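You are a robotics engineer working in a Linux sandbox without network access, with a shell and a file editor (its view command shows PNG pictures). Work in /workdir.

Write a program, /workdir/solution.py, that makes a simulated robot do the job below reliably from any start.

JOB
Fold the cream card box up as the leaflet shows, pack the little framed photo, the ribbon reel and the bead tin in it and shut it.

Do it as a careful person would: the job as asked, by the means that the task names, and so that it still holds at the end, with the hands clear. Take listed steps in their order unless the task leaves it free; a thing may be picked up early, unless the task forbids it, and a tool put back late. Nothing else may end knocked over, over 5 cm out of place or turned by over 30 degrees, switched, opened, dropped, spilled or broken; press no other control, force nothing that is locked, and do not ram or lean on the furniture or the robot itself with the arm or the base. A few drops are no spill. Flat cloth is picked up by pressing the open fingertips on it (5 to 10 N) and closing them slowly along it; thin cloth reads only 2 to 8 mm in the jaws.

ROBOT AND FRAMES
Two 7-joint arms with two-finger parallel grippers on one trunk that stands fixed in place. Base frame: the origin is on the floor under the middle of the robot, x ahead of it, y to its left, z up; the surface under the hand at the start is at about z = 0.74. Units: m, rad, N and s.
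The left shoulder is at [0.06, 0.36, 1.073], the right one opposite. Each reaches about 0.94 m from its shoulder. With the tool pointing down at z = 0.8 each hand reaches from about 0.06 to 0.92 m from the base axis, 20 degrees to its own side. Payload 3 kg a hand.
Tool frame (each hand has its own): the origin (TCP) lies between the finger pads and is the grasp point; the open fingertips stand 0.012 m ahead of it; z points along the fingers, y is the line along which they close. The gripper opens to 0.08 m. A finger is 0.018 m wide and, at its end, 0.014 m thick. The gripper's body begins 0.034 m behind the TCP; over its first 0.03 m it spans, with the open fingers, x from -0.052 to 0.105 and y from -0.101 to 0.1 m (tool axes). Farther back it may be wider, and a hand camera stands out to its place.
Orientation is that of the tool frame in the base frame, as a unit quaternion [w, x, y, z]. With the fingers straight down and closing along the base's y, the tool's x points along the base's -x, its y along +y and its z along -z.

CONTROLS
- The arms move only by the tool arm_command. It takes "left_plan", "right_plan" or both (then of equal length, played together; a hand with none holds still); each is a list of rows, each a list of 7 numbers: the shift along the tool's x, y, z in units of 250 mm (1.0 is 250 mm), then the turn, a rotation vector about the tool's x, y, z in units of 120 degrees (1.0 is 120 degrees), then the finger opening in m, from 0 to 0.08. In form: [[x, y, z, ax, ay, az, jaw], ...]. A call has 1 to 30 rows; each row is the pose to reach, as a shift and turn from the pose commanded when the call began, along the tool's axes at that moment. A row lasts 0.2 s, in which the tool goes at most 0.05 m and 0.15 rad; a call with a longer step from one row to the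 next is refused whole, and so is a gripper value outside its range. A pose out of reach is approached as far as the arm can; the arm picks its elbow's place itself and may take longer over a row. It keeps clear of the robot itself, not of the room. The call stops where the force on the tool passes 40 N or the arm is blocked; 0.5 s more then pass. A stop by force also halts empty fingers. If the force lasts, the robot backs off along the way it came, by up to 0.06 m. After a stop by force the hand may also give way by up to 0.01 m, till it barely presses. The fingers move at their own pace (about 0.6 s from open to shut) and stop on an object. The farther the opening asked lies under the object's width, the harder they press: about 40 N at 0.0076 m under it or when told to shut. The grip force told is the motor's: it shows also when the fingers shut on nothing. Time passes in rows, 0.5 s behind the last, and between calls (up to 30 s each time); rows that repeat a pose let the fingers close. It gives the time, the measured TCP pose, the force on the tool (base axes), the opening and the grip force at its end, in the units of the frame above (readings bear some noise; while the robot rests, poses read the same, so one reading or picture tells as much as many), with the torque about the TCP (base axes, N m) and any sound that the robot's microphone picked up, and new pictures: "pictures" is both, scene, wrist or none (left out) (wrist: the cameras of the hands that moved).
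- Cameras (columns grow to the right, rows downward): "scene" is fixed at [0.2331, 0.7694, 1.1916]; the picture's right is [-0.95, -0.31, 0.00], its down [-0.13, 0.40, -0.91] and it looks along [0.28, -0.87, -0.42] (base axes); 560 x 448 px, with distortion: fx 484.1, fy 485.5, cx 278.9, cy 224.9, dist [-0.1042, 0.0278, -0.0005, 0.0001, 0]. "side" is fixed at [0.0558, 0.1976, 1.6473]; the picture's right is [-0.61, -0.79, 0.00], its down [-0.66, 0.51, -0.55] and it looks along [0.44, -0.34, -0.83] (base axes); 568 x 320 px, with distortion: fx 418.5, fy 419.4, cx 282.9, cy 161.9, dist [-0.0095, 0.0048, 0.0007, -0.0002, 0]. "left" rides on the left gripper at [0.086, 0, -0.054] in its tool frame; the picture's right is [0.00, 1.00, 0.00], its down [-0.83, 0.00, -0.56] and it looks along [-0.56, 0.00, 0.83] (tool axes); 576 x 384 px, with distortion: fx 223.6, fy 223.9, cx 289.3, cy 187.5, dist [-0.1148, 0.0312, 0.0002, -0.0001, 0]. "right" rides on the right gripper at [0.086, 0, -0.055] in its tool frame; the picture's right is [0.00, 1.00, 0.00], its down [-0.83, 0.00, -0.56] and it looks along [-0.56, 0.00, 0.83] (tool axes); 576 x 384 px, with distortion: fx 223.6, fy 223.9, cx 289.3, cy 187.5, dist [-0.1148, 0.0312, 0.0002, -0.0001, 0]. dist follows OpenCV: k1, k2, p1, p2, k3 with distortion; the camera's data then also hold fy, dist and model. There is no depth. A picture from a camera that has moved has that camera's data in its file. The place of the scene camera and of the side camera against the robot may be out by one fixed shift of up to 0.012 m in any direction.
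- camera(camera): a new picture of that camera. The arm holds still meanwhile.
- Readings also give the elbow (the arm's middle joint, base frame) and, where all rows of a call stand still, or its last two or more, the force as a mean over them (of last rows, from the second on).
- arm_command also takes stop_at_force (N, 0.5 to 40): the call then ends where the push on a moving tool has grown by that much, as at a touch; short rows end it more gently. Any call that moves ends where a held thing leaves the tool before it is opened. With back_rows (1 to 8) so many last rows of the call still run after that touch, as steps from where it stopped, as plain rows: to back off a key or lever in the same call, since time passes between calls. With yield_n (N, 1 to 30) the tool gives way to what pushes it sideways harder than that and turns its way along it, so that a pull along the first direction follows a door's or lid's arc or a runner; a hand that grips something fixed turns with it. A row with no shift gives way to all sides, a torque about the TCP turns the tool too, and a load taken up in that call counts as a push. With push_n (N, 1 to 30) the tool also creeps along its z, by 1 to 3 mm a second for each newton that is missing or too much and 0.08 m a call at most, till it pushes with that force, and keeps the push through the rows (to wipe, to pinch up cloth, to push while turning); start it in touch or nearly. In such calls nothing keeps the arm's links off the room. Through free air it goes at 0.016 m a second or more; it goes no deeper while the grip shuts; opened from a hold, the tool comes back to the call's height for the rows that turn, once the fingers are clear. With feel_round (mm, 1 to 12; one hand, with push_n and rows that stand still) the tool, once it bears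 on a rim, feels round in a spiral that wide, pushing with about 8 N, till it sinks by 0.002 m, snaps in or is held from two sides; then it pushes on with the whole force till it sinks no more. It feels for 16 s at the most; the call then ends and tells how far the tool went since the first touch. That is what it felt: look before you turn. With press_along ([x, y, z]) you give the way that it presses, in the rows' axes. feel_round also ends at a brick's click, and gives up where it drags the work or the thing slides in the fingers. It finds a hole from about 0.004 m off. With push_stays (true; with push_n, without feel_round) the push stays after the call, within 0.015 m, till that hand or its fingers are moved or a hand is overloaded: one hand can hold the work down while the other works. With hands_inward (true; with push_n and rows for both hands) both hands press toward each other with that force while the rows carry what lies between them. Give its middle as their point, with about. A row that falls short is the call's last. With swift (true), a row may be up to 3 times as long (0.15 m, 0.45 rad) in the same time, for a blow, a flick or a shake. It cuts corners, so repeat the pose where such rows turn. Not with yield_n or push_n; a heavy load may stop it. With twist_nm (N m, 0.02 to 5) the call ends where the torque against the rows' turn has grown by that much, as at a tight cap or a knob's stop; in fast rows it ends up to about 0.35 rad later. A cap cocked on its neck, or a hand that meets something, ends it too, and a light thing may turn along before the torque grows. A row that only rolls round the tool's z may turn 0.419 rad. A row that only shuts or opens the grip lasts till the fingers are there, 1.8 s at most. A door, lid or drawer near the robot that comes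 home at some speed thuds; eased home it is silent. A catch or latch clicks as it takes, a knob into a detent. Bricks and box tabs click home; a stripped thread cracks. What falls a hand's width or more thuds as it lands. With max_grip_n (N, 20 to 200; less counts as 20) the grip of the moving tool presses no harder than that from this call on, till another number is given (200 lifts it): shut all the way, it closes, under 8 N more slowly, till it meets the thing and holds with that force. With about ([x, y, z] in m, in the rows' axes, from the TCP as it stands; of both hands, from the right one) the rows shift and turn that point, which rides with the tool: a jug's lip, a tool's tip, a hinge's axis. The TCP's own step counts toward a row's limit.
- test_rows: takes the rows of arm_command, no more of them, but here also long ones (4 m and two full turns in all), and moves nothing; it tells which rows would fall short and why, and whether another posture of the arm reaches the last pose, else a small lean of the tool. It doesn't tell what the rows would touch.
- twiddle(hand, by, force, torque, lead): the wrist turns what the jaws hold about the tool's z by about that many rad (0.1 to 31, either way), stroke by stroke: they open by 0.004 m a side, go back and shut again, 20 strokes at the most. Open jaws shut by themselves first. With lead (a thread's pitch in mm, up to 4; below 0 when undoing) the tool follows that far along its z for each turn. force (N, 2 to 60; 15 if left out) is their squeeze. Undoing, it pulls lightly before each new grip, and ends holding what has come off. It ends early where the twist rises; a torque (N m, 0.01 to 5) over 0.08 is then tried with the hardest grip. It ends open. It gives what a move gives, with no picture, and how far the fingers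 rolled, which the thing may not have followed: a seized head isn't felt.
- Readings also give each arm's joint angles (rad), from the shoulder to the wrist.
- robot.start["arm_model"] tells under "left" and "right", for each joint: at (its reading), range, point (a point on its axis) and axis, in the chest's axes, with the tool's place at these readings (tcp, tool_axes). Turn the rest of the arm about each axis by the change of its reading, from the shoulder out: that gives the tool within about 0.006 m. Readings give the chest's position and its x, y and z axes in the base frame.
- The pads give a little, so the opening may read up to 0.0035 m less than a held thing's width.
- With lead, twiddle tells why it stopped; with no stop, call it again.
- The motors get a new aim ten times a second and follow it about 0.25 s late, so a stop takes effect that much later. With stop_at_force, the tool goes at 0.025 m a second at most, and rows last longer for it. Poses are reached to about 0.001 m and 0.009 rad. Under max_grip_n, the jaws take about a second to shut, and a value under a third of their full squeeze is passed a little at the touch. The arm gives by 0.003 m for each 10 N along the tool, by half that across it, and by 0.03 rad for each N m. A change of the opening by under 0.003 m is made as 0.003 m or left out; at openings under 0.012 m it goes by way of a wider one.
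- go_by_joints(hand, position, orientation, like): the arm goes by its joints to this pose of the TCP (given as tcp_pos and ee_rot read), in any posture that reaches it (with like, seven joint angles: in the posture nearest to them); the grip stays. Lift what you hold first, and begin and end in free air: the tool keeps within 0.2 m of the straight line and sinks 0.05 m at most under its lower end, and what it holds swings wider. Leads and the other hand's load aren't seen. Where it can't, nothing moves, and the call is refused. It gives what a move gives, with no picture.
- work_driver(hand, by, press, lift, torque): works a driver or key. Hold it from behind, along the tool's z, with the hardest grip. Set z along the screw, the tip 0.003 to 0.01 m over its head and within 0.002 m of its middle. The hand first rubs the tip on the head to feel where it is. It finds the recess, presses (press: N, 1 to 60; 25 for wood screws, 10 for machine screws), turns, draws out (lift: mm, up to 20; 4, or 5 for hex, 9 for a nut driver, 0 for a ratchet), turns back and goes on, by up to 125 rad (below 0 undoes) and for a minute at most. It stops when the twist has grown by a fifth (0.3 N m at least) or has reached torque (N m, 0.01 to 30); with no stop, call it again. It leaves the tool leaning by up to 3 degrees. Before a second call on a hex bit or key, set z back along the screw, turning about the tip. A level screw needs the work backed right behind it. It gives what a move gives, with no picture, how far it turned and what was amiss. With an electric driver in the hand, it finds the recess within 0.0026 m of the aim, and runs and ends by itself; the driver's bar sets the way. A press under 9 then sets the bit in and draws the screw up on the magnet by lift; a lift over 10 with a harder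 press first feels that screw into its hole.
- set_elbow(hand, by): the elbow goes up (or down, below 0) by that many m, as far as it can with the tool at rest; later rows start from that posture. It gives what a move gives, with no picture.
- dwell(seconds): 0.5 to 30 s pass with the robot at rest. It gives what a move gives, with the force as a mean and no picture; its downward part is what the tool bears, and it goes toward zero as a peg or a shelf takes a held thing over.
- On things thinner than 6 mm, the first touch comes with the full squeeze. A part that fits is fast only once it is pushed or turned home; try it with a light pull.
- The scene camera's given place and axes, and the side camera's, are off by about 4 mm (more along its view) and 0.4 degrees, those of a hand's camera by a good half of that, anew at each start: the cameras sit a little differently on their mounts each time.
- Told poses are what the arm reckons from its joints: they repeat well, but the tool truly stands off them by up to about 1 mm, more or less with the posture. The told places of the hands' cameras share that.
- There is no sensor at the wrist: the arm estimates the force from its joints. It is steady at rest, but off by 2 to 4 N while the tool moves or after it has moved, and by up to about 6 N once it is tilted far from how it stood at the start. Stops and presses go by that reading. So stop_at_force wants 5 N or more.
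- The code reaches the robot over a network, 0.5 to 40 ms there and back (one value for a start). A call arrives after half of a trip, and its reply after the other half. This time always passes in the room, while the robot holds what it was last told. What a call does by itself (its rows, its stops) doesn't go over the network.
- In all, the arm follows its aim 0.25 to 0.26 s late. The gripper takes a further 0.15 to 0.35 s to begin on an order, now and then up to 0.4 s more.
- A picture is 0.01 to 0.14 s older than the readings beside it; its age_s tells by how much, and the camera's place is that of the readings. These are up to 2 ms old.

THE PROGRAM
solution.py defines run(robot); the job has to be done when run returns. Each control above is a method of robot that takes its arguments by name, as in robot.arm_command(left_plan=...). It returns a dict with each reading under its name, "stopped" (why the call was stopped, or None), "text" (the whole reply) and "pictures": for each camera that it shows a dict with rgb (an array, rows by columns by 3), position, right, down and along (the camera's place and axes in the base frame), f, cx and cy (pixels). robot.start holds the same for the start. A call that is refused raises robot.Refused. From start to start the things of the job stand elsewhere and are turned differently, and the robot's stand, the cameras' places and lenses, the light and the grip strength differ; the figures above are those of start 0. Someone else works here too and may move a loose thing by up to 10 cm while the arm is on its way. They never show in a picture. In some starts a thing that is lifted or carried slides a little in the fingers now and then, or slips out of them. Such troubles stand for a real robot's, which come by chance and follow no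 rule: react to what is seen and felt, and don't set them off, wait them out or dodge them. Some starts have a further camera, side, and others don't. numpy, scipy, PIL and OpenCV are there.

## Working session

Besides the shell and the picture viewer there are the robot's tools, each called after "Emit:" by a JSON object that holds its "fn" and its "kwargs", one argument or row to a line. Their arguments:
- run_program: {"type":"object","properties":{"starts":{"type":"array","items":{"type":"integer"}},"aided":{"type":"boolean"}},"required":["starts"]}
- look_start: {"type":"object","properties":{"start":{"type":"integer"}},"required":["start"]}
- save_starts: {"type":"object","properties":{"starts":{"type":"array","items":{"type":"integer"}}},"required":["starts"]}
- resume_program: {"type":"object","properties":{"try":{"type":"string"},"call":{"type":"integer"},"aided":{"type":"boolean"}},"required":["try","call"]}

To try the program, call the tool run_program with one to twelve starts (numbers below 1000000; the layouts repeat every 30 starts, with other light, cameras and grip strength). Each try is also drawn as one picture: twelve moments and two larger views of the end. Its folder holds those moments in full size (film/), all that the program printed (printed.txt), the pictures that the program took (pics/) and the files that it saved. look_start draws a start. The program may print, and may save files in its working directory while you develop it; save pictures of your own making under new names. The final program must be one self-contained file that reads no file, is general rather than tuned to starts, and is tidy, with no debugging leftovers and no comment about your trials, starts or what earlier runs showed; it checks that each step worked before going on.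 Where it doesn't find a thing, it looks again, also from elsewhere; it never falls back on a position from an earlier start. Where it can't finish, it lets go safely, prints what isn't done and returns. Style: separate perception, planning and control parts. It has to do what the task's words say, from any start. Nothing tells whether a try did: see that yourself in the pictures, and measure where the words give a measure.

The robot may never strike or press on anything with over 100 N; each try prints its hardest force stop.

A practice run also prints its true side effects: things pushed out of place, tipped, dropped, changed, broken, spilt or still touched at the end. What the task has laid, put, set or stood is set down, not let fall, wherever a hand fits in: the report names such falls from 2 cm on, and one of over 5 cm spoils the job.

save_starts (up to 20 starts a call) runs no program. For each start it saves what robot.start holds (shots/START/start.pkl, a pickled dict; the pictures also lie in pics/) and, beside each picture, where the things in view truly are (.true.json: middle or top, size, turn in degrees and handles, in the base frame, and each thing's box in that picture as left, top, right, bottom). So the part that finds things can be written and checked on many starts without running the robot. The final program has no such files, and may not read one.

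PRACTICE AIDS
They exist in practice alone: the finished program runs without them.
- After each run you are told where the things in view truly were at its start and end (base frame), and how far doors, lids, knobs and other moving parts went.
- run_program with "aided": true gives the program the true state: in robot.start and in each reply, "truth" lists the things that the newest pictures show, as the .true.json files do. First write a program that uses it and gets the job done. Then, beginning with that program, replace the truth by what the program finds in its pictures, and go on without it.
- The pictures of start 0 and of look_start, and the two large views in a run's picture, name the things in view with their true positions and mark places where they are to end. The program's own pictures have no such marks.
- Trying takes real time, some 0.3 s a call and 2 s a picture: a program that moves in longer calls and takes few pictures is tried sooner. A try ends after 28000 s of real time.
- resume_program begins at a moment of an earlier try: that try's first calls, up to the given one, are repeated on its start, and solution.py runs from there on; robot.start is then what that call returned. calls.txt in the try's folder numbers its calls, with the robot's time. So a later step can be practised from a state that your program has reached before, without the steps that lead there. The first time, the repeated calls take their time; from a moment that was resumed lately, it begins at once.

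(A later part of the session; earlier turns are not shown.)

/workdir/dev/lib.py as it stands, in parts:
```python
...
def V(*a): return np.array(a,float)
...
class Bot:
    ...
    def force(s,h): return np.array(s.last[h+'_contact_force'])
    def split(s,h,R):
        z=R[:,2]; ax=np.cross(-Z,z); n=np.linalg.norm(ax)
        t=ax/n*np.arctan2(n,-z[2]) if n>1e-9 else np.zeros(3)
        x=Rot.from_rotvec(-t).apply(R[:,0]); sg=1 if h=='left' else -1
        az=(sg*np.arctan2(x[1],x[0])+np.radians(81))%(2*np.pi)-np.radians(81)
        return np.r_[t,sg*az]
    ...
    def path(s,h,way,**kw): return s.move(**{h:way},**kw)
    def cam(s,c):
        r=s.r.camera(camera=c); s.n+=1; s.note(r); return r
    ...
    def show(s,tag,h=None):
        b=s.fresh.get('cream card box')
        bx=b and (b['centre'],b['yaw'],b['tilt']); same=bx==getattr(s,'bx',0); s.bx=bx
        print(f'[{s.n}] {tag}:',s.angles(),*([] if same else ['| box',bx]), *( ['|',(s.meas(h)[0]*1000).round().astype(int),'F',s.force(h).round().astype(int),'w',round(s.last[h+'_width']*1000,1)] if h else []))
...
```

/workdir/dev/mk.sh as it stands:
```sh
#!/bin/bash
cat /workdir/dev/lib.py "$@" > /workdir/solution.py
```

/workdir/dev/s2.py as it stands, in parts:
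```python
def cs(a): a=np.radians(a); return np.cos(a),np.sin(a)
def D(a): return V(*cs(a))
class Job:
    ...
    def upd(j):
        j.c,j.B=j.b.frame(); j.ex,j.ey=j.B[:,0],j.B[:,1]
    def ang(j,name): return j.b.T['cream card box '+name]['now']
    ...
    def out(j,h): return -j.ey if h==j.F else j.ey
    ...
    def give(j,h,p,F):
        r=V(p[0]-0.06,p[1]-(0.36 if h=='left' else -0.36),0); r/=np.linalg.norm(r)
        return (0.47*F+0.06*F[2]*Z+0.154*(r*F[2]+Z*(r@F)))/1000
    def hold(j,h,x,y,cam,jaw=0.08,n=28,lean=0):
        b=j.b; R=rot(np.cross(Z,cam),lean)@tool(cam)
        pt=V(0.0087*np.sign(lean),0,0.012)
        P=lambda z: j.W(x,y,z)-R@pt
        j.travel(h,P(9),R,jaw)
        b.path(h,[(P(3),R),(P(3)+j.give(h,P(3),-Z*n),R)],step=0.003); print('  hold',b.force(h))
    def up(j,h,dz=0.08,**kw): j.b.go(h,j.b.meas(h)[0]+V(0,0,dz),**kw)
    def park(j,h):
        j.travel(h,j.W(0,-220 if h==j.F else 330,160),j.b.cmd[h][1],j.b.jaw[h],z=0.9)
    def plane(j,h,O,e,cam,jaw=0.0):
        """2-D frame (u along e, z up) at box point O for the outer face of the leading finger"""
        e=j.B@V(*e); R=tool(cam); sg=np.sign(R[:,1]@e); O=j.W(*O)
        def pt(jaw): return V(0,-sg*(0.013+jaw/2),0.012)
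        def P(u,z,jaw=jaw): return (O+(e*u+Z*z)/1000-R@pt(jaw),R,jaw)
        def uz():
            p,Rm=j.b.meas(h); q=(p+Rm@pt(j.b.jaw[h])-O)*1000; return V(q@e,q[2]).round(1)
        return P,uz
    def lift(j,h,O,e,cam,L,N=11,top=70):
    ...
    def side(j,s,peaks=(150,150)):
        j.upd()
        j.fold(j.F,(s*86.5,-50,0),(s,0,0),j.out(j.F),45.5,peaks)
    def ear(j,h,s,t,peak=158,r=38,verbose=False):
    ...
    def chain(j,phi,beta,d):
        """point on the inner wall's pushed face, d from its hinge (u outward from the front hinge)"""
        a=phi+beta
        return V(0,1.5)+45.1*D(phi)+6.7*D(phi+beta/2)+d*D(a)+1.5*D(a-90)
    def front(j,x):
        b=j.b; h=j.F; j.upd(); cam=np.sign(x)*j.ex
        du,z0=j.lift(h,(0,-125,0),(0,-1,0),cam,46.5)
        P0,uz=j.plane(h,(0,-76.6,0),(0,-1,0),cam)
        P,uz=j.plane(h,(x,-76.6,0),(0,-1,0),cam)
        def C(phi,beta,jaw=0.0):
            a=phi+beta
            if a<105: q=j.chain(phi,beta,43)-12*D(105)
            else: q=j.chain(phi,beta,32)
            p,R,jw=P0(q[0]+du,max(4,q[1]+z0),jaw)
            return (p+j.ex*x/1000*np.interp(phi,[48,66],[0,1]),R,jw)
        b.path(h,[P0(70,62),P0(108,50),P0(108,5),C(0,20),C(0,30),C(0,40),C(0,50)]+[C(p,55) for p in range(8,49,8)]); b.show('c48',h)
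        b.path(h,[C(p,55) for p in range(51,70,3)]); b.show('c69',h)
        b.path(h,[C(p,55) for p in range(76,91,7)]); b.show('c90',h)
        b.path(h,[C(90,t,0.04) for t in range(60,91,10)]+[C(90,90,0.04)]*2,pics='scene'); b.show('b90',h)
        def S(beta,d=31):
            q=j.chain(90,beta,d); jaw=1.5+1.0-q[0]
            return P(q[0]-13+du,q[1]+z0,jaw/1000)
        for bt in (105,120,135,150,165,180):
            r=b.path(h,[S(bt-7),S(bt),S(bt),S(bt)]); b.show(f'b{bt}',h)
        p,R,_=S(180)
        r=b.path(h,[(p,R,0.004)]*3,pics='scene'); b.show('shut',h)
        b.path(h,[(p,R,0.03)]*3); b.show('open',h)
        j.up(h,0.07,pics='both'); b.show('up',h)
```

View /workdir/out/m1.png

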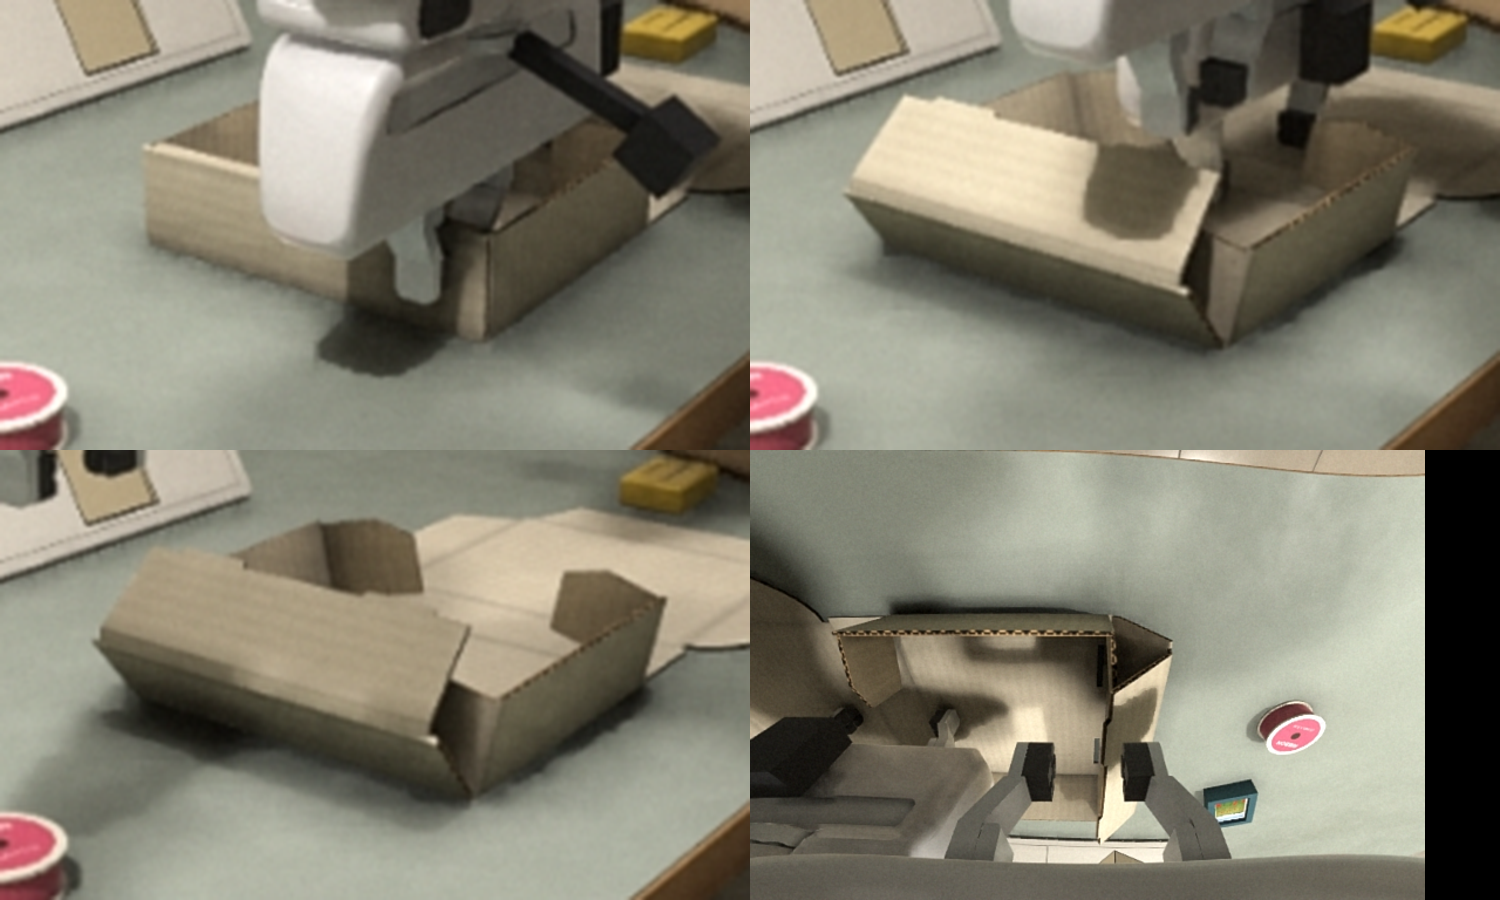

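```bash
cd /workdir; cat > dev/e6.py <<'EOF'
def run(robot):
    j=Job(robot); b=j.b; h=j.F
    p,R=b.cmd[h]
    for dz in (2,4,6,8,10,12,14):
        r=b.path(h,[(p+Z*dz/1000,R,0.0)]*2); b.show(f'up {dz} {b.force(j.Bk).round()} g={r[h+"_grasp_force"]}',h)
        if r[h+'_width']<0.012: break
    print([l for l in r['text'].split('\n') if not l.startswith(('left','right','chest'))])
    p=b.cmd[h][0]
    b.path(h,[(p,R,0.03)]*4); b.show('open',h)
    j.up(h,0.07,pics='both'); b.show('up',h)
EOF
sh dev/mk.sh dev/s2.py dev/e6.py
```

```text
(no output)
```

Emit:
{"fn": "resume_program", "kwargs": {
  "try": "030_start5",
  "call": 65,
  "aided": true
}}

```text
start 5: the program ran to its end; ended at 179 s after 9 calls; force stops 3, the hardest at 46 N; side effects: none; picture: runs/031_start5/film.png
truly, at the start (base frame, m): cream card box middle [0.512, -0.013, 0.741], turned -177.0 degrees; little framed photo middle [0.645, 0.23, 0.748], turned -71.0 degrees; cream card box inside top [0.512, -0.014, 0.743], turned -177.0 degrees; ribbon reel middle [0.509, 0.235, 0.749], turned -103.0 degrees; bead tin middle [0.553, -0.365, 0.749], turned -85.0 degrees; cream card box lid middle [0.521, -0.206, 0.741], turned to 0.0 degrees (shut 90.0, open 0.0); cream card box right lid wing middle [0.422, -0.213, 0.741], turned to 0.0 degrees (shut 90.0, open 0.0); cream card box back wall middle [0.516, -0.112, 0.741], turned to -0.0 degrees (shut 90.0, open 0.0); cream card box lid flap middle [0.525, -0.295, 0.741], turned to 0.0 degrees (shut 90.0, open 0.0); cream card box right back ear middle [0.408, -0.117, 0.741], turned to 0.0 degrees (shut 90.0, open 0.0); cream card box left front ear middle [0.616, 0.094, 0.741], turned to -0.0 degrees (shut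 90.0, open 0.0); cream card box inner wall middle [0.504, 0.138, 0.741], turned to 0.0 degrees (shut 90.0, open 0.0); cream card box left lid wing middle [0.62, -0.204, 0.741], turned to 0.0 degrees (shut 90.0, open 0.0); cream card box wall top middle [0.506, 0.112, 0.741], turned to -0.0 degrees (shut 90.0, open 0.0); cream card box front wall middle [0.507, 0.086, 0.741], turned to -0.0 degrees (shut 90.0, open 0.0); cream card box left back ear middle [0.625, -0.106, 0.741], turned to 0.0 degrees (shut 90.0, open 0.0)
truly, at the end (base frame, m): cream card box middle [0.506, -0.005, 0.741], turned -178.0 degrees; little framed photo middle [0.645, 0.23, 0.748], turned -71.0 degrees; cream card box inside top [0.506, -0.007, 0.743], turned -178.0 degrees; ribbon reel middle [0.509, 0.235, 0.749], turned -103.0 degrees; bead tin middle [0.553, -0.365, 0.749], turned -85.0 degrees; cream card box back wall middle [0.51, -0.105, 0.741], turned to -0.0 degrees (shut 90.0, open 0.0); cream card box left back ear middle [0.577, -0.079, 0.769], turned to 83.4 degrees (shut 90.0, open 0.0); cream card box right back ear middle [0.443, -0.083, 0.769], turned to 85.0 degrees (shut 90.0, open 0.0); cream card box right front ear middle [0.44, 0.068, 0.77], turned to 84.9 degrees (shut 90.0, open 0.0); cream card box inner wall middle [0.503, 0.079, 0.793], turned to 52.6 degrees (shut 90.0, open 0.0); cream card box lid middle [0.514, -0.198, 0.741], turned to 0.0 degrees (shut 90.0, open 0.0); cream card box wall top middle [0.502, 0.099, 0.78], turned to 48.7 degrees (shut 90.0, open 0.0); cream card box right side middle [0.415, -0.009, 0.764], turned to 77.8 degrees (shut 90.0, open 0.0); cream card box front wall middle [0.502, 0.086, 0.759], turned to 50.4 degrees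 (shut 90.0, open 0.0); cream card box left lid wing middle [0.613, -0.197, 0.742], turned to 0.2 degrees (shut 90.0, open 0.0); cream card box left side middle [0.598, -0.002, 0.764], turned to 76.1 degrees (shut 90.0, open 0.0)
truly, parts that move: cream card box lid turns from 90 (shut) to 0 (open) degrees: 0 at the start, -0.1 to 0 on the way, 0 at the end; cream card box right lid wing turns from 90 (shut) to 0 (open) degrees: 0 at the start, 0 to 0.2 on the way, 0.2 at the end; cream card box back wall turns from 90 (shut) to 0 (open) degrees: -0 at the start, -0 to 2.8 on the way, -0 at the end; cream card box lid flap turns from 90 (shut) to 0 (open) degrees: 0 at the start, 0 to 0.1 on the way, 0.1 at the end; cream card box right back ear turns from 90 (shut) to 0 (open) degrees: 0 at the start, 0 to 85.6 on the way, 85 at the end; cream card box left front ear turns from 90 (shut) to 0 (open) degrees: -0 at the start, -0 to 140.2 on the way, 89.3 at the end; cream card box inner wall turns from 90 (shut) to 0 (open) degrees: 0 at the start, 0 to 100.3 on the way, 52.6 at the end; cream card box left lid wing turns from 90 (shut) to 0 (open) degrees: 0 at the start, 0 to 0.2 on the way, 0.2 at the end
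[1] up 2 [0. 0. 0.] g=23.5: Rs=89 Ls=89 RFe=90 LFe=90 RBe=85 LBe=84 F=89 T=89 I=72 | box ([0.507, -0.012, 0.741], -177.0, 0) | [440  56 772] F [ 0 -6 10] w 18.1
[2] up 4 [0. 0. 0.] g=22.5: Rs=89 Ls=89 RFe=90 LFe=90 RBe=85 LBe=83 F=89 T=88 I=74 | box ([0.506, -0.01, 0.741], -177.0, 0) | [439  57 772] F [-1 -2  7] w 17.9
[3] up 6 [0. 0. 0.] g=22.1: Rs=89 Ls=89 RFe=90 LFe=90 RBe=85 LBe=83 F=89 T=86 I=76 | box ([0.506, -0.01, 0.742], -177.0, 0) | [440  58 773] F [ 0 -2  3] w 17.5
[4] up 8 [-0.  1.  1.] g=19.3: Rs=89 Ls=89 RFe=90 LFe=90 RBe=85 LBe=83 F=89 T=85 I=79 | box ([0.506, -0.009, 0.743], -177.0, 1) | [439  58 775] F [ 2 -1  4] w 16.8
[5] up 10 [ 0. -2.  2.] g=29.9: Rs=88 Ls=88 RFe=90 LFe=90 RBe=85 LBe=83 F=89 T=77 I=92 B=2 | box ([0.506, -0.01, 0.744], -177.0, 2) | [439  58 778] F [-1  2  3] w 14.0
[6] up 12 [ 0. -2.  2.] g=29.3: Rs=88 Ls=88 RFe=90 LFe=90 RBe=85 LBe=83 F=89 T=74 I=96 B=2 | box ([0.506, -0.01, 0.745], -177.0, 2) | [439  59 779] F [0 1 2] w 12.7
[7] up 14 [ 0. -2.  3.] g=26.7: Rs=88 Ls=88 RFe=90 LFe=90 RBe=85 LBe=83 F=89 T=72 I=100 B=3 | box ([0.506, -0.01, 0.745], -177.0, 3) | [439  59 780] F [0 1 2] w 12.0
['clock: 175.8', 'stops so far: 3, the hardest at 46 N']
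[8] open: Rs=88 Ls=88 RFe=89 LFe=89 RBe=85 LBe=83 F=87 T=66 I=79 | box ([0.506, -0.009, 0.741], -177.0, 0) | [439  58 781] F [ 0 -1  4] w 30.2
[9] up: Rs=78 Ls=76 RFe=85 RBe=85 LBe=83 F=50 T=49 I=53 | box ([0.506, -0.005, 0.741], -178.0, 0) | [439  60 846] F [-1  0  2] w 29.9
```

```bash
cd /workdir; python3 - <<'EOF'
s=open('dev/s2.py').read()
a=s.index("    def front(j")
s=s[:a]+'''    def front(j,x):
        b=j.b; h=j.F; j.upd(); cam=np.sign(x)*j.ex
        du,z0=j.lift(h,(0,-125,0),(0,-1,0),cam,46.5); j.du,j.z0=du,z0
        P0,uz=j.plane(h,(0,-76.6,0),(0,-1,0),cam)
        def C(phi,beta,jaw=0.0):
            a=phi+beta
            if a<105: q=j.chain(phi,beta,43)-10*D(105)
            else: q=j.chain(phi,beta,33)
            p,R,jw=P0(q[0]+du,max(4,q[1]+z0),jaw)
            return (p+j.ex*x/1000*np.interp(phi,[48,66],[0,1]),R,jw)
        b.path(h,[P0(70,62),P0(108,50),P0(108,5),C(0,20),C(0,30),C(0,40),C(0,50)]+[C(p,55) for p in range(8,49,8)]); b.show('c48',h)
        b.path(h,[C(p,55) for p in range(51,70,3)]); b.show('c69',h)
        b.path(h,[C(p,55) for p in range(76,98,7)]); b.show('c97',h)
        b.path(h,[C(97,55,0.044)]*3); b.show('open',h)
    def lock(j,x,du=0,z0=0.7):
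        b=j.b; h=j.F; j.upd(); cam=np.sign(x)*j.ex
        P,uz=j.plane(h,(x,-76.6,0),(0,-1,0),cam)
        def S(beta,d=39):
            q=j.chain(90,beta,d); jaw=1.5+1.0-q[0]
            return P(q[0]-13+du+np.interp(beta,[60,90],[10,0]),q[1]+z0,jaw/1000)
        for bt in (75,90,105,120,135,150,160):
            r=b.path(h,[S(bt-7),S(bt),S(bt),S(bt)]); b.show(f'b{bt}',h)
        def T(jaw,z): return P(1.5-jaw-13+du,z,jaw/1000)
        for jaw,z in ((18,9),(14,10),(10,11)):
            p,R,_=T(jaw,z); r=b.path(h,[(p,R,jaw/1000 if jaw>15 else 0.0)]*4); b.show(f'j{jaw} g={r[h+"_grasp_force"]}',h)
        for dz in (2,4,6):
            r=b.path(h,[(p+Z*dz/1000,R,0.0)]*3); b.show(f'up {dz} g={r[h+"_grasp_force"]}',h)
        for dz in (0,-4,-8):
            r=b.path(h,[(p+Z*dz/1000,R,0.0)]*3); b.show(f'dn {dz} g={r[h+"_grasp_force"]}',h)
        b.path(h,[(p,R,0.03)]*4); b.show('open',h)
        j.up(h,0.07,pics='both'); b.show('up',h)
'''
open('dev/s2.py','w').write(s)
EOF
cat > dev/e5.py <<'EOF'
def run(robot):
    j=Job(robot); b=j.b
    for s in (j.near,-j.near):
        j.upd(); j.hold(j.Bk,0,97,-s*j.ex); j.side(s,(158,158))
        j.park(j.F)
    if min(j.ang('left side'),j.ang('right side'))<40: return
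    j.park(j.Bk); j.upd(); j.hold(j.F,0,-150,-j.ey,jaw=0.06,n=15)
    for s in (1,-1): j.ear(j.Bk,s,1)
    j.park(j.F); j.upd(); j.hold(j.Bk,0,200,j.ey,jaw=0.06,n=15)
    for s in (1,-1): j.ear(j.F,s,-1,peak=138)
    j.park(j.F); j.upd()
    j.hold(j.Bk,0,97,-j.near*j.ex,n=24)
    j.front(j.near*63); j.lock(j.near*63,j.du,j.z0)
    j.park(j.F); j.park(j.Bk)
    b.cam('scene'); b.show('end'); b.cam('side'); b.show('end')
EOF
sh dev/mk.sh dev/s2.py dev/e5.py
```

```text
(no output)
```

Emit:
{"fn": "run_program", "kwargs": {
  "starts": [5],
  "aided": true
}}

```text
start 5: the program ran to its end; ended at 185 s after 80 calls; force stops 2, the hardest at 58 N; side effects: none; picture: runs/032_start5/film.png
truly, at the start (base frame, m): cream card box middle [0.512, -0.013, 0.741], turned -177.0 degrees; little framed photo middle [0.645, 0.23, 0.748], turned -71.0 degrees; cream card box inside top [0.512, -0.014, 0.743], turned -177.0 degrees; ribbon reel middle [0.509, 0.235, 0.749], turned -103.0 degrees; bead tin middle [0.553, -0.365, 0.749], turned -85.0 degrees; cream card box lid middle [0.521, -0.206, 0.741], turned to 0.0 degrees (shut 90.0, open 0.0); cream card box right lid wing middle [0.422, -0.213, 0.741], turned to 0.0 degrees (shut 90.0, open 0.0); cream card box back wall middle [0.516, -0.112, 0.741], turned to -0.0 degrees (shut 90.0, open 0.0); cream card box lid flap middle [0.525, -0.295, 0.741], turned to 0.0 degrees (shut 90.0, open 0.0); cream card box right back ear middle [0.408, -0.117, 0.741], turned to 0.0 degrees (shut 90.0, open 0.0); cream card box left front ear middle [0.616, 0.094, 0.741], turned to -0.0 degrees (shut 90.0, open 0.0); cream card box inner wall middle [0.504, 0.138, 0.741], turned to 0.0 degrees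 (shut 90.0, open 0.0); cream card box left lid wing middle [0.62, -0.204, 0.741], turned to 0.0 degrees (shut 90.0, open 0.0); cream card box wall top middle [0.506, 0.112, 0.741], turned to -0.0 degrees (shut 90.0, open 0.0); cream card box front wall middle [0.507, 0.086, 0.741], turned to -0.0 degrees (shut 90.0, open 0.0); cream card box left back ear middle [0.625, -0.106, 0.741], turned to 0.0 degrees (shut 90.0, open 0.0)
truly, at the end (base frame, m): cream card box middle [0.501, -0.012, 0.741], turned -174.0 degrees; little framed photo middle [0.645, 0.23, 0.748], turned -71.0 degrees; cream card box inside top [0.501, -0.013, 0.743], turned -174.0 degrees; ribbon reel middle [0.556, 0.207, 0.749], turned -102.0 degrees; bead tin middle [0.553, -0.365, 0.749], turned -85.0 degrees; cream card box inner wall middle [0.486, 0.132, 0.767], turned to 6.6 degrees (shut 90.0, open 0.0); cream card box wall top middle [0.488, 0.112, 0.751], turned to 23.1 degrees (shut 90.0, open 0.0); cream card box lid flap middle [0.53, -0.293, 0.742], turned to 0.1 degrees (shut 90.0, open 0.0); cream card box left front ear middle [0.561, 0.078, 0.772], turned to 70.2 degrees (shut 90.0, open 0.0); cream card box front wall middle [0.491, 0.087, 0.745], turned to 9.7 degrees (shut 90.0, open 0.0); cream card box right front ear middle [0.422, 0.07, 0.769], turned to 54.8 degrees (shut 90.0, open 0.0); cream card box lid middle [0.521, -0.204, 0.741], turned to -0.0 degrees (shut 90.0, open 0.0); cream card box right lid wing middle [0.423, -0.217, 0.742], turned to 0.2 degrees (shut 90.0, open 0.0); cream card box left lid wing middle [0.62, -0.196, 0.742], turned to 0.2 degrees (shut 90.0, open 0.0); cardboard base middle [0.608, -0.512, 0.745], turned 70.0 degrees; cream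 card box left side middle [0.595, -0.002, 0.763], turned to 70.2 degrees (shut 90.0, open 0.0)
truly, parts that move: cream card box lid turns from 90 (shut) to 0 (open) degrees: 0 at the start, 0 to 0.1 on the way, -0 at the end; cream card box right lid wing turns from 90 (shut) to 0 (open) degrees: 0 at the start, 0 to 0.2 on the way, 0.2 at the end; cream card box back wall turns from 90 (shut) to 0 (open) degrees: -0 at the start, -0.4 to -0 on the way, -0 at the end; cream card box lid flap turns from 90 (shut) to 0 (open) degrees: 0 at the start, 0 to 0.1 on the way, 0.1 at the end; cream card box right back ear turns from 90 (shut) to 0 (open) degrees: 0 at the start, -25.3 to 162.8 on the way, 83.9 at the end; cream card box left front ear turns from 90 (shut) to 0 (open) degrees: -0 at the start, -16.8 to 138.5 on the way, 70.2 at the end; cream card box inner wall turns from 90 (shut) to 0 (open) degrees: 0 at the start, 0 to 24.2 on the way, 6.6 at the end; cream card box left lid wing turns from 90 (shut) to 0 (open) degrees: 0 at the start, 0 to 0.2 on the way, 0.2 at the end
e=84 LBe=85 F=17 T=23 I=7 | [441  59 821] F [0 0 0] w 43.9
[59] b75: Rs=71 Ls=70 RFe=71 LFe=70 RBe=84 LBe=85 F=17 T=23 I=7 | [441  48 816] F [-1  1  1] w 43.9
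[60] b90: Rs=71 Ls=70 RFe=72 LFe=70 RBe=84 LBe=85 F=17 T=23 I=7 | [442  42 806] F [0 0 3] w 47.1
[61] b105: Rs=78 Ls=70 RFe=71 LFe=70 RBe=84 LBe=85 F=17 T=23 I=7 | [447  43 803] F [10  4 22] w 45.6
[62] b120: Rs=88 Ls=70 RFe=66 LFe=70 RBe=84 LBe=85 F=10 T=23 I=7 | [451  46 797] F [17  8 29] w 44.1
   ! 63 stopped in row 2 (left hand): the force on the tool passed its limit at 46 N (the readings are from after the stop); the commanded pose is now the measured one
[63] b135: Rs=89 Ls=70 RFe=60 LFe=70 RBe=84 LBe=85 F=6 T=23 I=7 | box ([0.505, -0.013, 0.742], -176.0, 0) | [453  45 797] F [ 0 -2  6] w 54.0
   ! 64 stopped in row 2 (left hand): the force on the tool passed its limit at 58 N (the readings are from after the stop); the commanded pose is now the measured one
[64] b150: Rs=89 Ls=70 RFe=61 LFe=70 RBe=84 LBe=85 F=6 T=23 I=7 | box ([0.502, -0.013, 0.742], -174.0, 0) | [455  48 794] F [ 2 -1  4] w 30.0
[65] b160: Rs=77 Ls=70 RFe=42 LFe=70 RBe=84 LBe=85 F=10 T=23 I=7 | box ([0.501, -0.013, 0.741], -174.0, 0) | [440  52 764] F [ 0 -1  1] w 24.1
[66] j18 g=0.1: Rs=76 Ls=70 RFe=42 LFe=70 RBe=84 LBe=85 F=10 T=23 I=7 | [439  54 761] F [-2  0  1] w 17.9
[67] j14 g=23.8: Rs=76 Ls=70 RFe=49 LFe=70 RBe=84 LBe=85 F=10 T=23 I=7 | [439  56 762] F [ 0  0 -1] w 0.0
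[68] j10 g=23.0: Rs=76 Ls=70 RFe=48 LFe=70 RBe=84 LBe=85 F=10 T=23 I=7 | [439  57 762] F [ 2 -2  0] w 0.0
[69] up 2 g=23.6: Rs=75 Ls=70 RFe=49 LFe=70 RBe=84 LBe=85 F=10 T=23 I=7 | [440  58 765] F [ 0 -1  1] w 0.0
[70] up 4 g=23.5: Rs=75 Ls=70 RFe=50 LFe=70 RBe=84 LBe=85 F=10 T=23 I=7 | [439  58 767] F [1 0 0] w 0.0
[71] up 6 g=23.4: Rs=75 Ls=70 RFe=51 LFe=70 RBe=84 LBe=85 F=10 T=23 I=7 | [439  58 769] F [0 0 0] w 0.0
[72] dn 0 g=23.3: Rs=77 Ls=70 RFe=48 LFe=70 RBe=84 LBe=85 F=10 T=23 I=7 | [439  57 763] F [0 0 1] w 0.0
[73] dn -4 g=23.7: Rs=76 Ls=70 RFe=47 LFe=70 RBe=84 LBe=85 F=10 T=23 I=7 | [439  57 758] F [1 0 2] w 0.0
[74] dn -8 g=23.3: Rs=76 Ls=70 RFe=46 LFe=70 RBe=84 LBe=85 F=4 T=23 I=7 | [440  58 756] F [-1  1  6] w 0.0
[75] open: Rs=75 Ls=70 RFe=37 LFe=70 RBe=84 LBe=85 F=10 T=23 I=7 | box ([0.501, -0.012, 0.741], -174.0, 0) | [439  58 762] F [ 1 -2  0] w 30.0
[76] up: Rs=74 Ls=70 RFe=55 LFe=70 RBe=84 LBe=85 F=10 T=23 I=7 | [439  58 832] F [-1  0 -1] w 30.0
[79] end: Ls=70 RFe=55 LFe=70 F=10 T=23 I=7
[80] end: Ls=70 RFe=55 LFe=70 F=10 T=23 I=7
```

```bash
cd /workdir; sed -n '10,31p' runs/032_start5/printed.txt | cut -c1-200
```

```text
[21] peak: Rs=78 Ls=142 LFe=-14 RBe=-9 LBe=-14 | [582  39 774] F [ 2  0 16] w 0.0
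[22] peak: Rs=78 Ls=143 LFe=-17 RBe=-9 LBe=-17 | [582  39 773] F [ 5  0 14] w 0.0
[23] folded: Rs=78 Ls=76 LFe=-4 RBe=-9 LBe=-4
  hold [-1.9  1.8 20.2]
[30] ear: Rs=69 Ls=76 RFe=-9 LFe=-4 RBe=163 | box ([0.509, -0.014, 0.742], -177.0, 0) | [448 -62 759] F [ 0 -1 -1] w 0.0
[31] ear off: Rs=69 RFe=-9 LFe=-4 RBe=84 LBe=-4
[34] ear: Ls=66 RFe=-9 LFe=-4 RBe=84 LBe=164 | [576 -55 758] F [-2 -1 -1] w 0.0
[35] ear off: Ls=66 RFe=-9 LFe=-4 RBe=84 LBe=85
  hold [ 0.7 -2.3 20.8]
[41] ear: Rs=74 RFe=138 RBe=84 | [453  36 761] F [1 1 0] w 0.0
[42] ear off: Rs=71 RFe=71 RBe=84
[45] ear: Ls=73 RFe=71 LFe=138 | [560  41 760] F [-1  0  1] w 0.0
[46] ear off: Ls=70 RFe=71 LFe=70
  hold [ 0.6 -3.  31.2]
  edge 0.6 [47.5  1.2] [-3.5  9.8  1.3]
[54] lift [19.9 44.8]: Rs=71 Ls=70 RFe=71 LFe=70 RBe=84 LBe=85 T=42 I=24 | box ([0.508, -0.014, 0.741], -177.0, 0) | [500 144 797] F [0 8 8] w 0.0
[55] c48: Rs=71 Ls=70 RFe=71 LFe=70 RBe=84 LBe=85 F=37 T=46 I=21 | [502 105 827] F [-2  3  2] w 0.0
[56] c69: Rs=71 Ls=70 RFe=71 RBe=84 LBe=85 F=17 T=23 I=7 | box ([0.507, -0.013, 0.741], -177.0, 0) | [441  73 831] F [0 0 1] w 0.0
[57] c97: Rs=71 Ls=70 RFe=71 RBe=84 LBe=85 F=17 T=23 I=7 | [442  37 821] F [0 0 1] w 0.0
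[58] open: Rs=71 Ls=70 RFe=71 LFe=70 RBe=84 LBe=85 F=17 T=23 I=7 | [441  59 821] F [0 0 0] w 43.9
[59] b75: Rs=71 Ls=70 RFe=71 LFe=70 RBe=84 LBe=85 F=17 T=23 I=7 | [441  48 816] F [-1  1  1] w 43.9
[60] b90: Rs=71 Ls=70 RFe=72 LFe=70 RBe=84 LBe=85 F=17 T=23 I=7 | [442  42 806] F [0 0 3] w 47.1
```

```bash
cd /workdir; python3 - <<'EOF'
s=open('dev/s2.py').read()
s=s.replace("""        def pt(jaw): return V(0,-sg*(0.013+jaw/2),0.012)
""","""        def pt(jaw): return V(0,-sg*(0.013+jaw/2),0.012) if abs(cam@e)<0.5 else V(-np.sign(cam@e)*0.0087,0,0.012)
""")
a=s.index("    def front(j"); b=s.index("    def lock(j")
s=s[:a]+'''    def front(j):
        b=j.b; h=j.F; j.upd(); cam=-j.ey
        du,z0=j.lift(h,(0,-125,0),(0,-1,0),cam,46.5); j.du,j.z0=du,z0
        P,uz=j.plane(h,(0,-76.6,0),(0,-1,0),cam)
        def C(phi,beta=30):
            if phi+beta<92: q=j.chain(phi,beta,43)-V(0,np.interp(phi,[35,58],[17,30]))
            else: q=j.chain(phi,beta,13)
            return P(q[0]+du,max(4,q[1]+z0))
        b.path(h,[P(70,62),P(108,50),P(108,5),C(0,22)]+[C(p) for p in range(0,36,7)]); b.show('c35',h)
        b.path(h,[C(p) for p in range(41,60,6)]); b.show('c59',h)
        b.path(h,[C(p) for p in range(66,95,7)]); b.show('c94',h)
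        def G(beta):
            q=j.chain(92,beta,np.interp(beta,[30,70],[13,35])); return P(q[0]+du-np.interp(beta,[80,100],[0,17.4]),q[1]+z0)
        for bt in (50,70,90,105,120,135):
            r=b.path(h,[G(bt-10),G(bt)]); b.show(f'g{bt}',h)
            if r['stopped']: break
        b.path(h,[G(110),G(90),G(70),P(10,90),P(40,95)]); b.show('rest',h)
'''+s[b:]
open('dev/s2.py','w').write(s)
EOF
cat > dev/e6.py <<'EOF'
def run(robot):
    j=Job(robot); b=j.b
    j.hold(j.Bk,0,50,j.ey,jaw=0.03,n=24)
    j.front()
    j.park(j.F); j.hold(j.Bk,0,200,j.ey,jaw=0.06,n=15)
    b.cam('scene'); b.show('end')
EOF
sh dev/mk.sh dev/s2.py dev/e6.py
```

```text
(no output)
```

Emit:
{"fn": "resume_program", "kwargs": {
  "try": "032_start5",
  "call": 47,
  "aided": true
}}

```text
start 5: the program ran to its end; ended at 172 s after 22 calls; force stops 1, the hardest at 43 N; side effects: gb box lid is still touched; picture: runs/033_start5/film.png
truly, at the start (base frame, m): cream card box middle [0.512, -0.013, 0.741], turned -177.0 degrees; little framed photo middle [0.645, 0.23, 0.748], turned -71.0 degrees; cream card box inside top [0.512, -0.014, 0.743], turned -177.0 degrees; ribbon reel middle [0.509, 0.235, 0.749], turned -103.0 degrees; bead tin middle [0.553, -0.365, 0.749], turned -85.0 degrees; cream card box lid middle [0.521, -0.206, 0.741], turned to 0.0 degrees (shut 90.0, open 0.0); cream card box right lid wing middle [0.422, -0.213, 0.741], turned to 0.0 degrees (shut 90.0, open 0.0); cream card box back wall middle [0.516, -0.112, 0.741], turned to -0.0 degrees (shut 90.0, open 0.0); cream card box lid flap middle [0.525, -0.295, 0.741], turned to 0.0 degrees (shut 90.0, open 0.0); cream card box right back ear middle [0.408, -0.117, 0.741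], turned to 0.0 degrees (shut 90.0, open 0.0); cream card box left front ear middle [0.616, 0.094, 0.741], turned to -0.0 degrees (shut 90.0, open 0.0); cream card box inner wall middle [0.504, 0.138, 0.741], turned to 0.0 degrees (shut 90.0, open 0.0); cream card box left lid wing middle [0.62, -0.204, 0.741], turned to 0.0 degrees (shut 90.0, open 0.0); cream card box wall top middle [0.506, 0.112, 0.741], turned to -0.0 degrees (shut 90.0, open 0.0); cream card box front wall middle [0.507, 0.086, 0.741], turned to -0.0 degrees (shut 90.0, open 0.0); cream card box left back ear middle [0.625, -0.106, 0.741], turned to 0.0 degrees (shut 90.0, open 0.0)
truly, at the end (base frame, m): cream card box middle [0.508, -0.015, 0.742], turned -177.0 degrees; little framed photo middle [0.645, 0.23, 0.748], turned -71.0 degrees; cream card box inside top [0.508, -0.017, 0.743], turned -177.0 degrees; ribbon reel middle [0.556, 0.207, 0.749], turned -102.0 degrees; bead tin middle [0.553, -0.365, 0.749], turned -85.0 degrees; cream card box lid middle [0.518, -0.208, 0.741], turned to 0.0 degrees (shut 90.0, open 0.0); cream card box lid flap middle [0.522, -0.298, 0.741], turned to 0.1 degrees (shut 90.0, open 0.0); cream card box left front ear middle [0.573, 0.071, 0.772], turned to 70.4 degrees (shut 90.0, open 0.0); cream card box left lid wing middle [0.617, -0.206, 0.742], turned to 0.2 degrees (shut 90.0, open 0.0); cream card box back wall middle [0.513, -0.114, 0.741], turned to -0.0 degrees (shut 90.0, open 0.0); cream card box right front ear middle [0.437, 0.064, 0.771], turned to 70.6 degrees (shut 90.0, open 0.0); cream card box right lid wing middle [0.419, -0.216, 0.742], turned to 0.2 degrees (shut 90.0, open 0.0); cream card box front wall middle [0.503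, 0.084, 0.742], turned to 0.0 degrees (shut 90.0, open 0.0); cream card box left side middle [0.602, -0.011, 0.763], turned to 70.2 degrees (shut 90.0, open 0.0); cream card box right side middle [0.415, -0.02, 0.763], turned to 72.4 degrees (shut 90.0, open 0.0); cream card box wall top middle [0.502, 0.11, 0.742], turned to 1.2 degrees (shut 90.0, open 0.0)
truly, parts that move: cream card box lid turns from 90 (shut) to 0 (open) degrees: 0 at the start, -0.2 to 0.1 on the way, 0 at the end; cream card box right lid wing turns from 90 (shut) to 0 (open) degrees: 0 at the start, 0 to 0.2 on the way, 0.2 at the end; cream card box back wall turns from 90 (shut) to 0 (open) degrees: -0 at the start, -0.4 to 0.3 on the way, -0 at the end; cream card box lid flap turns from 90 (shut) to 0 (open) degrees: 0 at the start, 0 to 0.1 on the way, 0.1 at the end; cream card box right back ear turns from 90 (shut) to 0 (open) degrees: 0 at the start, -25.3 to 162.8 on the way, 65.2 at the end; cream card box left front ear turns from 90 (shut) to 0 (open) degrees: -0 at the start, -16.8 to 138.5 on the way, 70.4 at the end; cream card box inner wall turns from 90 (shut) to 0 (open) degrees: 0 at the start, 0 to 1.3 on the way, 1.3 at the end; cream card box left lid wing turns from 90 (shut) to 0 (open) degrees: 0 at the start, 0 to 0.2 on the way, 0.2 at the end
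  hold [-5.  -3.3 35.1]
  edge 0.1 [46.9  0.3] [-4.4 10.1  1.7]
[7] lift [16.6 41.8]: Rs=71 Ls=70 RFe=71 LFe=70 RBe=84 LBe=85 | box ([0.509, -0.013, 0.741], -177.0, 0) | [501 137 794] F [1 0 1] w 0.0
[8] c35: Rs=71 Ls=70 RFe=71 LFe=70 RBe=84 LBe=85 | box ([0.509, -0.014, 0.741], -177.0, 0) | [501 134 806] F [0 0 1] w 0.0
[9] c59: Rs=71 Ls=70 RFe=71 LFe=70 RBe=84 LBe=85 | [503 101 812] F [0 1 1] w 0.0
[10] c94: Rs=71 Ls=70 RFe=71 LFe=70 RBe=84 LBe=85 | box ([0.509, -0.013, 0.741], -177.0, 0) | [505  62 816] F [1 0 1] w 0.0
[11] g50: Rs=71 Ls=70 RFe=71 LFe=70 RBe=84 LBe=85 | [506  50 822] F [-1 -1  1] w 0.0
[12] g70: Rs=71 Ls=70 RFe=71 LFe=70 RBe=84 LBe=85 | [506  36 817] F [0 0 1] w 0.0
   ! 13 left hand out of reach, approached as far as the arm can: row 2 (row 2: the arm would meet the other arm; short by 0.004 m and 0.0 rad)
[13] g90: Rs=71 Ls=70 RFe=71 LFe=70 RBe=84 LBe=85 | [508  30 808] F [0 6 4] w 0.0
   ! 14 left hand out of reach, approached as far as the arm can: row 1 (row 1: the arm would meet the other arm; short by 0.014 m and 0.017 rad)
[14] g105: Rs=71 Ls=70 RFe=71 LFe=70 RBe=84 LBe=85 | [508  30 808] F [0 7 5] w 0.0
   ! 15 left hand out of reach, approached as far as the arm can: row 1 (row 1: the arm would meet the other arm; short by 0.022 m and 0.017 rad)
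[15] g120: Rs=71 Ls=70 RFe=71 LFe=70 RBe=84 LBe=85 | [508  30 808] F [0 7 5] w 0.0
   ! 16 left hand out of reach, approached as far as the arm can: row 1 (row 1: the arm would meet the other arm; short by 0.027 m and 0.017 rad)
[16] g135: Rs=71 Ls=70 RFe=71 LFe=70 RBe=84 LBe=85 | [508  30 807] F [1 6 5] w 0.0
   ! 17 left hand out of reach, approached as far as the arm can: row 1 (row 1: the arm would meet the other arm; short by 0.021 m and 0.017 rad)
[17] rest: Rs=71 Ls=70 RFe=71 LFe=70 RBe=84 LBe=85 | [508  30 807] F [1 6 5] w 0.0
   ! 18 left hand out of reach, approached as far as the arm can: row 1 (row 1: the arm would meet the other arm; short by 0.027 m and 0.0 rad)
   ! 19 right hand out of reach, approached as far as the arm can: row 2 (row 2: the arm would meet the other arm; short by 0.009 m and 0.0 rad) | stopped in row 3 (left hand): the force on the tool passed its limit at 43 N (the
  hold [-0.7  1.4 21.2]
[22] end: Rs=72 Ls=70 RFe=71 LFe=70 | box ([0.508, -0.015, 0.742], -177.0, 0)
```

```bash
cd /workdir; python3 - <<'EOF'
s=open('dev/s2.py').read()
s=s.replace("""        b=j.b; h=j.F; j.upd(); cam=-j.ey
        du,z0=j.lift(h,(0,-125,0),(0,-1,0),cam,46.5); j.du,j.z0=du,z0
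        P,uz=j.plane(h,(0,-76.6,0),(0,-1,0),cam)
""","""        b=j.b; h=j.F; j.upd(); cam=-j.ey
        du,z0=j.lift(h,(0,-125,0),(0,-1,0),j.near*j.ex,46.5); j.du,j.z0=du,z0
        P,uz=j.plane(h,(0,-76.6,0),(0,-1,0),j.near*j.ex)
        b.path(h,[P(70,62),P(112,55)]); b.show('off',h)
        P,uz=j.plane(h,(50*j.near,-76.6,0),(0,-1,0),cam)
""")
s=s.replace("b.path(h,[P(70,62),P(108,50),P(108,5),C(0,22)]+[C(p) for p in range(0,36,7)]); b.show('c35',h)","b.path(h,[P(108,50),P(108,12),P(106,5),C(0,22)]+[C(p) for p in range(0,36,7)]); b.show('c35',h)")
s=s.replace("q=j.chain(phi,beta,43)-V(0,np.interp(phi,[35,58],[17,30]))","q=j.chain(phi,beta,46)-V(0,np.interp(phi,[35,58],[18,32]))")
open('dev/s2.py','w').write(s)
EOF
sed -i 's/j.hold(j.Bk,0,50,j.ey,jaw=0.03,n=24)/j.hold(j.Bk,0,97,-j.near*j.ex,n=22)/' dev/e6.py; sh dev/mk.sh dev/s2.py dev/e6.py
```

```text
(no output)
```

Emit:
{"fn": "resume_program", "kwargs": {
  "try": "032_start5",
  "call": 47,
  "aided": true
}}

```text
start 5: the program ran to its end; ended at 172 s after 19 calls; force stops 2, the hardest at 46 N; side effects: gb box lid is still touched; picture: runs/034_start5/film.png
truly, at the start (base frame, m): cream card box middle [0.512, -0.013, 0.741], turned -177.0 degrees; little framed photo middle [0.645, 0.23, 0.748], turned -71.0 degrees; cream card box inside top [0.512, -0.014, 0.743], turned -177.0 degrees; ribbon reel middle [0.509, 0.235, 0.749], turned -103.0 degrees; bead tin middle [0.553, -0.365, 0.749], turned -85.0 degrees; cream card box lid middle [0.521, -0.206, 0.741], turned to 0.0 degrees (shut 90.0, open 0.0); cream card box right lid wing middle [0.422, -0.213, 0.741], turned to 0.0 degrees (shut 90.0, open 0.0); cream card box back wall middle [0.516, -0.112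, 0.741], turned to -0.0 degrees (shut 90.0, open 0.0); cream card box lid flap middle [0.525, -0.295, 0.741], turned to 0.0 degrees (shut 90.0, open 0.0); cream card box right back ear middle [0.408, -0.117, 0.741], turned to 0.0 degrees (shut 90.0, open 0.0); cream card box left front ear middle [0.616, 0.094, 0.741], turned to -0.0 degrees (shut 90.0, open 0.0); cream card box inner wall middle [0.504, 0.138, 0.741], turned to 0.0 degrees (shut 90.0, open 0.0); cream card box left lid wing middle [0.62, -0.204, 0.741], turned to 0.0 degrees (shut 90.0, open 0.0); cream card box wall top middle [0.506, 0.112, 0.741], turned to -0.0 degrees (shut 90.0, open 0.0); cream card box front wall middle [0.507, 0.086, 0.741], turned to -0.0 degrees (shut 90.0, open 0.0); cream card box left back ear middle [0.625, -0.106, 0.741], turned to 0.0 degrees (shut 90.0, open 0.0)
truly, at the end (base frame, m): cream card box middle [0.51, -0.022, 0.742], turned -176.0 degrees; little framed photo middle [0.645, 0.23, 0.748], turned -71.0 degrees; cream card box inside top [0.51, -0.024, 0.743], turned -176.0 degrees; ribbon reel middle [0.556, 0.207, 0.749], turned -102.0 degrees; bead tin middle [0.553, -0.365, 0.749], turned -85.0 degrees; cream card box lid middle [0.523, -0.215, 0.741], turned to 0.0 degrees (shut 90.0, open 0.0); cream card box back wall middle [0.517, -0.121, 0.741], turned to -0.0 degrees (shut 90.0, open 0.0); cream card box lid flap middle [0.529, -0.304, 0.741], turned to 0.1 degrees (shut 90.0, open 0.0); cream card box right lid wing middle [0.424, -0.224, 0.742], turned to 0.2 degrees (shut 90.0, open 0.0); cream card box left lid wing middle [0.622, -0.211, 0.742], turned to 0.2 degrees (shut 90.0, open 0.0); cream card box right back ear middle [0.447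, -0.102, 0.77], turned to 83.8 degrees (shut 90.0, open 0.0); cream card box left back ear middle [0.583, -0.093, 0.77], turned to 84.8 degrees (shut 90.0, open 0.0); cream card box inner wall middle [0.503, 0.089, 0.804], turned to 17.4 degrees (shut 90.0, open 0.0); cream card box wall top middle [0.503, 0.084, 0.78], turned to 13.6 degrees (shut 90.0, open 0.0); cream card box front wall middle [0.504, 0.069, 0.759], turned to 50.7 degrees (shut 90.0, open 0.0); cream card box left front ear middle [0.571, 0.063, 0.771], turned to 74.7 degrees (shut 90.0, open 0.0)
truly, parts that move: cream card box lid turns from 90 (shut) to 0 (open) degrees: 0 at the start, 0 to 0 on the way, 0 at the end; cream card box right lid wing turns from 90 (shut) to 0 (open) degrees: 0 at the start, 0 to 0.2 on the way, 0.2 at the end; cream card box back wall turns from 90 (shut) to 0 (open) degrees: -0 at the start, -0.1 to 0.1 on the way, -0 at the end; cream card box lid flap turns from 90 (shut) to 0 (open) degrees: 0 at the start, 0 to 0.1 on the way, 0.1 at the end; cream card box right back ear turns from 90 (shut) to 0 (open) degrees: 0 at the start, 0 to 84 on the way, 83.8 at the end; cream card box left front ear turns from 90 (shut) to 0 (open) degrees: -0 at the start, -0 to 116.1 on the way, 74.7 at the end; cream card box inner wall turns from 90 (shut) to 0 (open) degrees: 0 at the start, 0 to 38.3 on the way, 17.4 at the end; cream card box left lid wing turns from 90 (shut) to 0 (open) degrees: 0 at the start, 0 to 0.2 on the way, 0.2 at the end
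  hold [-1.9 -1.6 34.2]
  edge 0.5 [46.6  1.1] [-3.1 10.1  3.4]
[7] lift [18.1 44.2]: Rs=71 Ls=70 RFe=71 LFe=70 RBe=84 LBe=85 T=32 I=37 | box ([0.509, -0.013, 0.741], -177.0, 0) | [500 143 796] F [-1  7  9] w 0.0
[8] off: Rs=71 Ls=70 RFe=71 LFe=70 RBe=84 LBe=85 T=10 I=13 | [499 187 806] F [ 1 -1  1] w 0.0
[9] c35: Rs=71 Ls=70 RFe=71 LFe=70 RBe=84 LBe=85 F=19 T=26 I=29 | [452 132 808] F [0 2 0] w 0.0
[10] c59: Rs=71 Ls=70 RFe=72 LFe=72 RBe=84 LBe=85 F=50 T=26 I=26 | [454  98 813] F [0 4 2] w 0.0
[11] c94: Rs=70 Ls=69 RFe=96 LFe=96 RBe=84 LBe=85 F=89 T=22 I=23 | [456  58 818] F [0 3 3] w 0.0
[12] g50: Rs=71 Ls=70 RFe=105 LFe=104 RBe=84 LBe=85 F=95 T=21 I=22 | [457  47 821] F [0 3 2] w 0.0
[13] g70: Rs=71 Ls=71 RFe=115 LFe=115 RBe=84 LBe=85 F=97 T=30 I=29 | [458  32 818] F [-2  3  4] w 0.0
   ! 14 stopped in row 2 (left hand): the force on the tool passed its limit at 46 N (the readings are from after the stop); the commanded pose is now the measured one
[14] g90: Rs=73 Ls=73 RFe=116 LFe=116 RBe=84 LBe=85 F=97 T=31 I=34 | box ([0.51, -0.016, 0.741], -177.0, 0) | [458  27 815] F [-1  1  8] w 0.0
   ! 15 stopped in row 2 (left hand): the force on the tool passed its limit at 43 N (the readings are from after the stop); the commanded pose is now the measured one
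[15] rest: Rs=74 Ls=74 RFe=118 LFe=116 RBe=84 LBe=85 F=96 T=32 I=38 | box ([0.51, -0.017, 0.741], -177.0, 0) | [459  24 813] F [0 3 7] w 0.3
  hold [ 0.3 -1.4 18.3]
[19] end: LFe=75 RBe=84 LBe=85 F=51 T=14 I=17 | box ([0.51, -0.022, 0.742], -176.0, 0)
```

```bash
cd /workdir; cat > dev/e6.py <<'EOF'
def run(robot):
    j=Job(robot); b=j.b; h=j.F; s=j.near
    P,uz=j.plane(h,(s*86.5,-50,0),(s,0,0),j.out(h)); ew=j.B@V(s,0,0); L=45.5; du=-0.5; z0=0.7
    b.path(h,[P(18,L+12),P(L+8,L)],free=True); b.path(h,[P(L+8,20)],free=True)
    def A(a,n=0):
        r=np.interp(a,[105,140],[32,41]); C,S=cs(a); p,R,jw=P(du+r*C+1.5*S+max(0,(105-a))*0.07,z0+1.5+r*S-1.5*C)
        return (p+j.give(h,p,n*(-ew*S+Z*C)),R,jw)
    way=[P(L+8,8),A(20)]; a0=20
    for pk,n in ((135,6),(135,6),(135,6),(135,6),(145,10),(145,10),(153,16),(153,16),(160,22),(160,22)):
        b.path(h,way+[A(a,np.interp(a,[120,pk],[4,n])) for a in np.linspace(a0,pk,int((pk-a0)/9)+2)[1:]]+[A(pk,n)]*2); b.show(f'peak {pk}',h)
        a0=55; way=[]
        b.path(h,[A(a) for a in np.linspace(pk,a0,9)[1:]]); b.show('   rest')
    j.up(h,0.06); b.cam('scene')
EOF
sh dev/mk.sh dev/s2.py dev/e6.py
```

```text
(no output)
```

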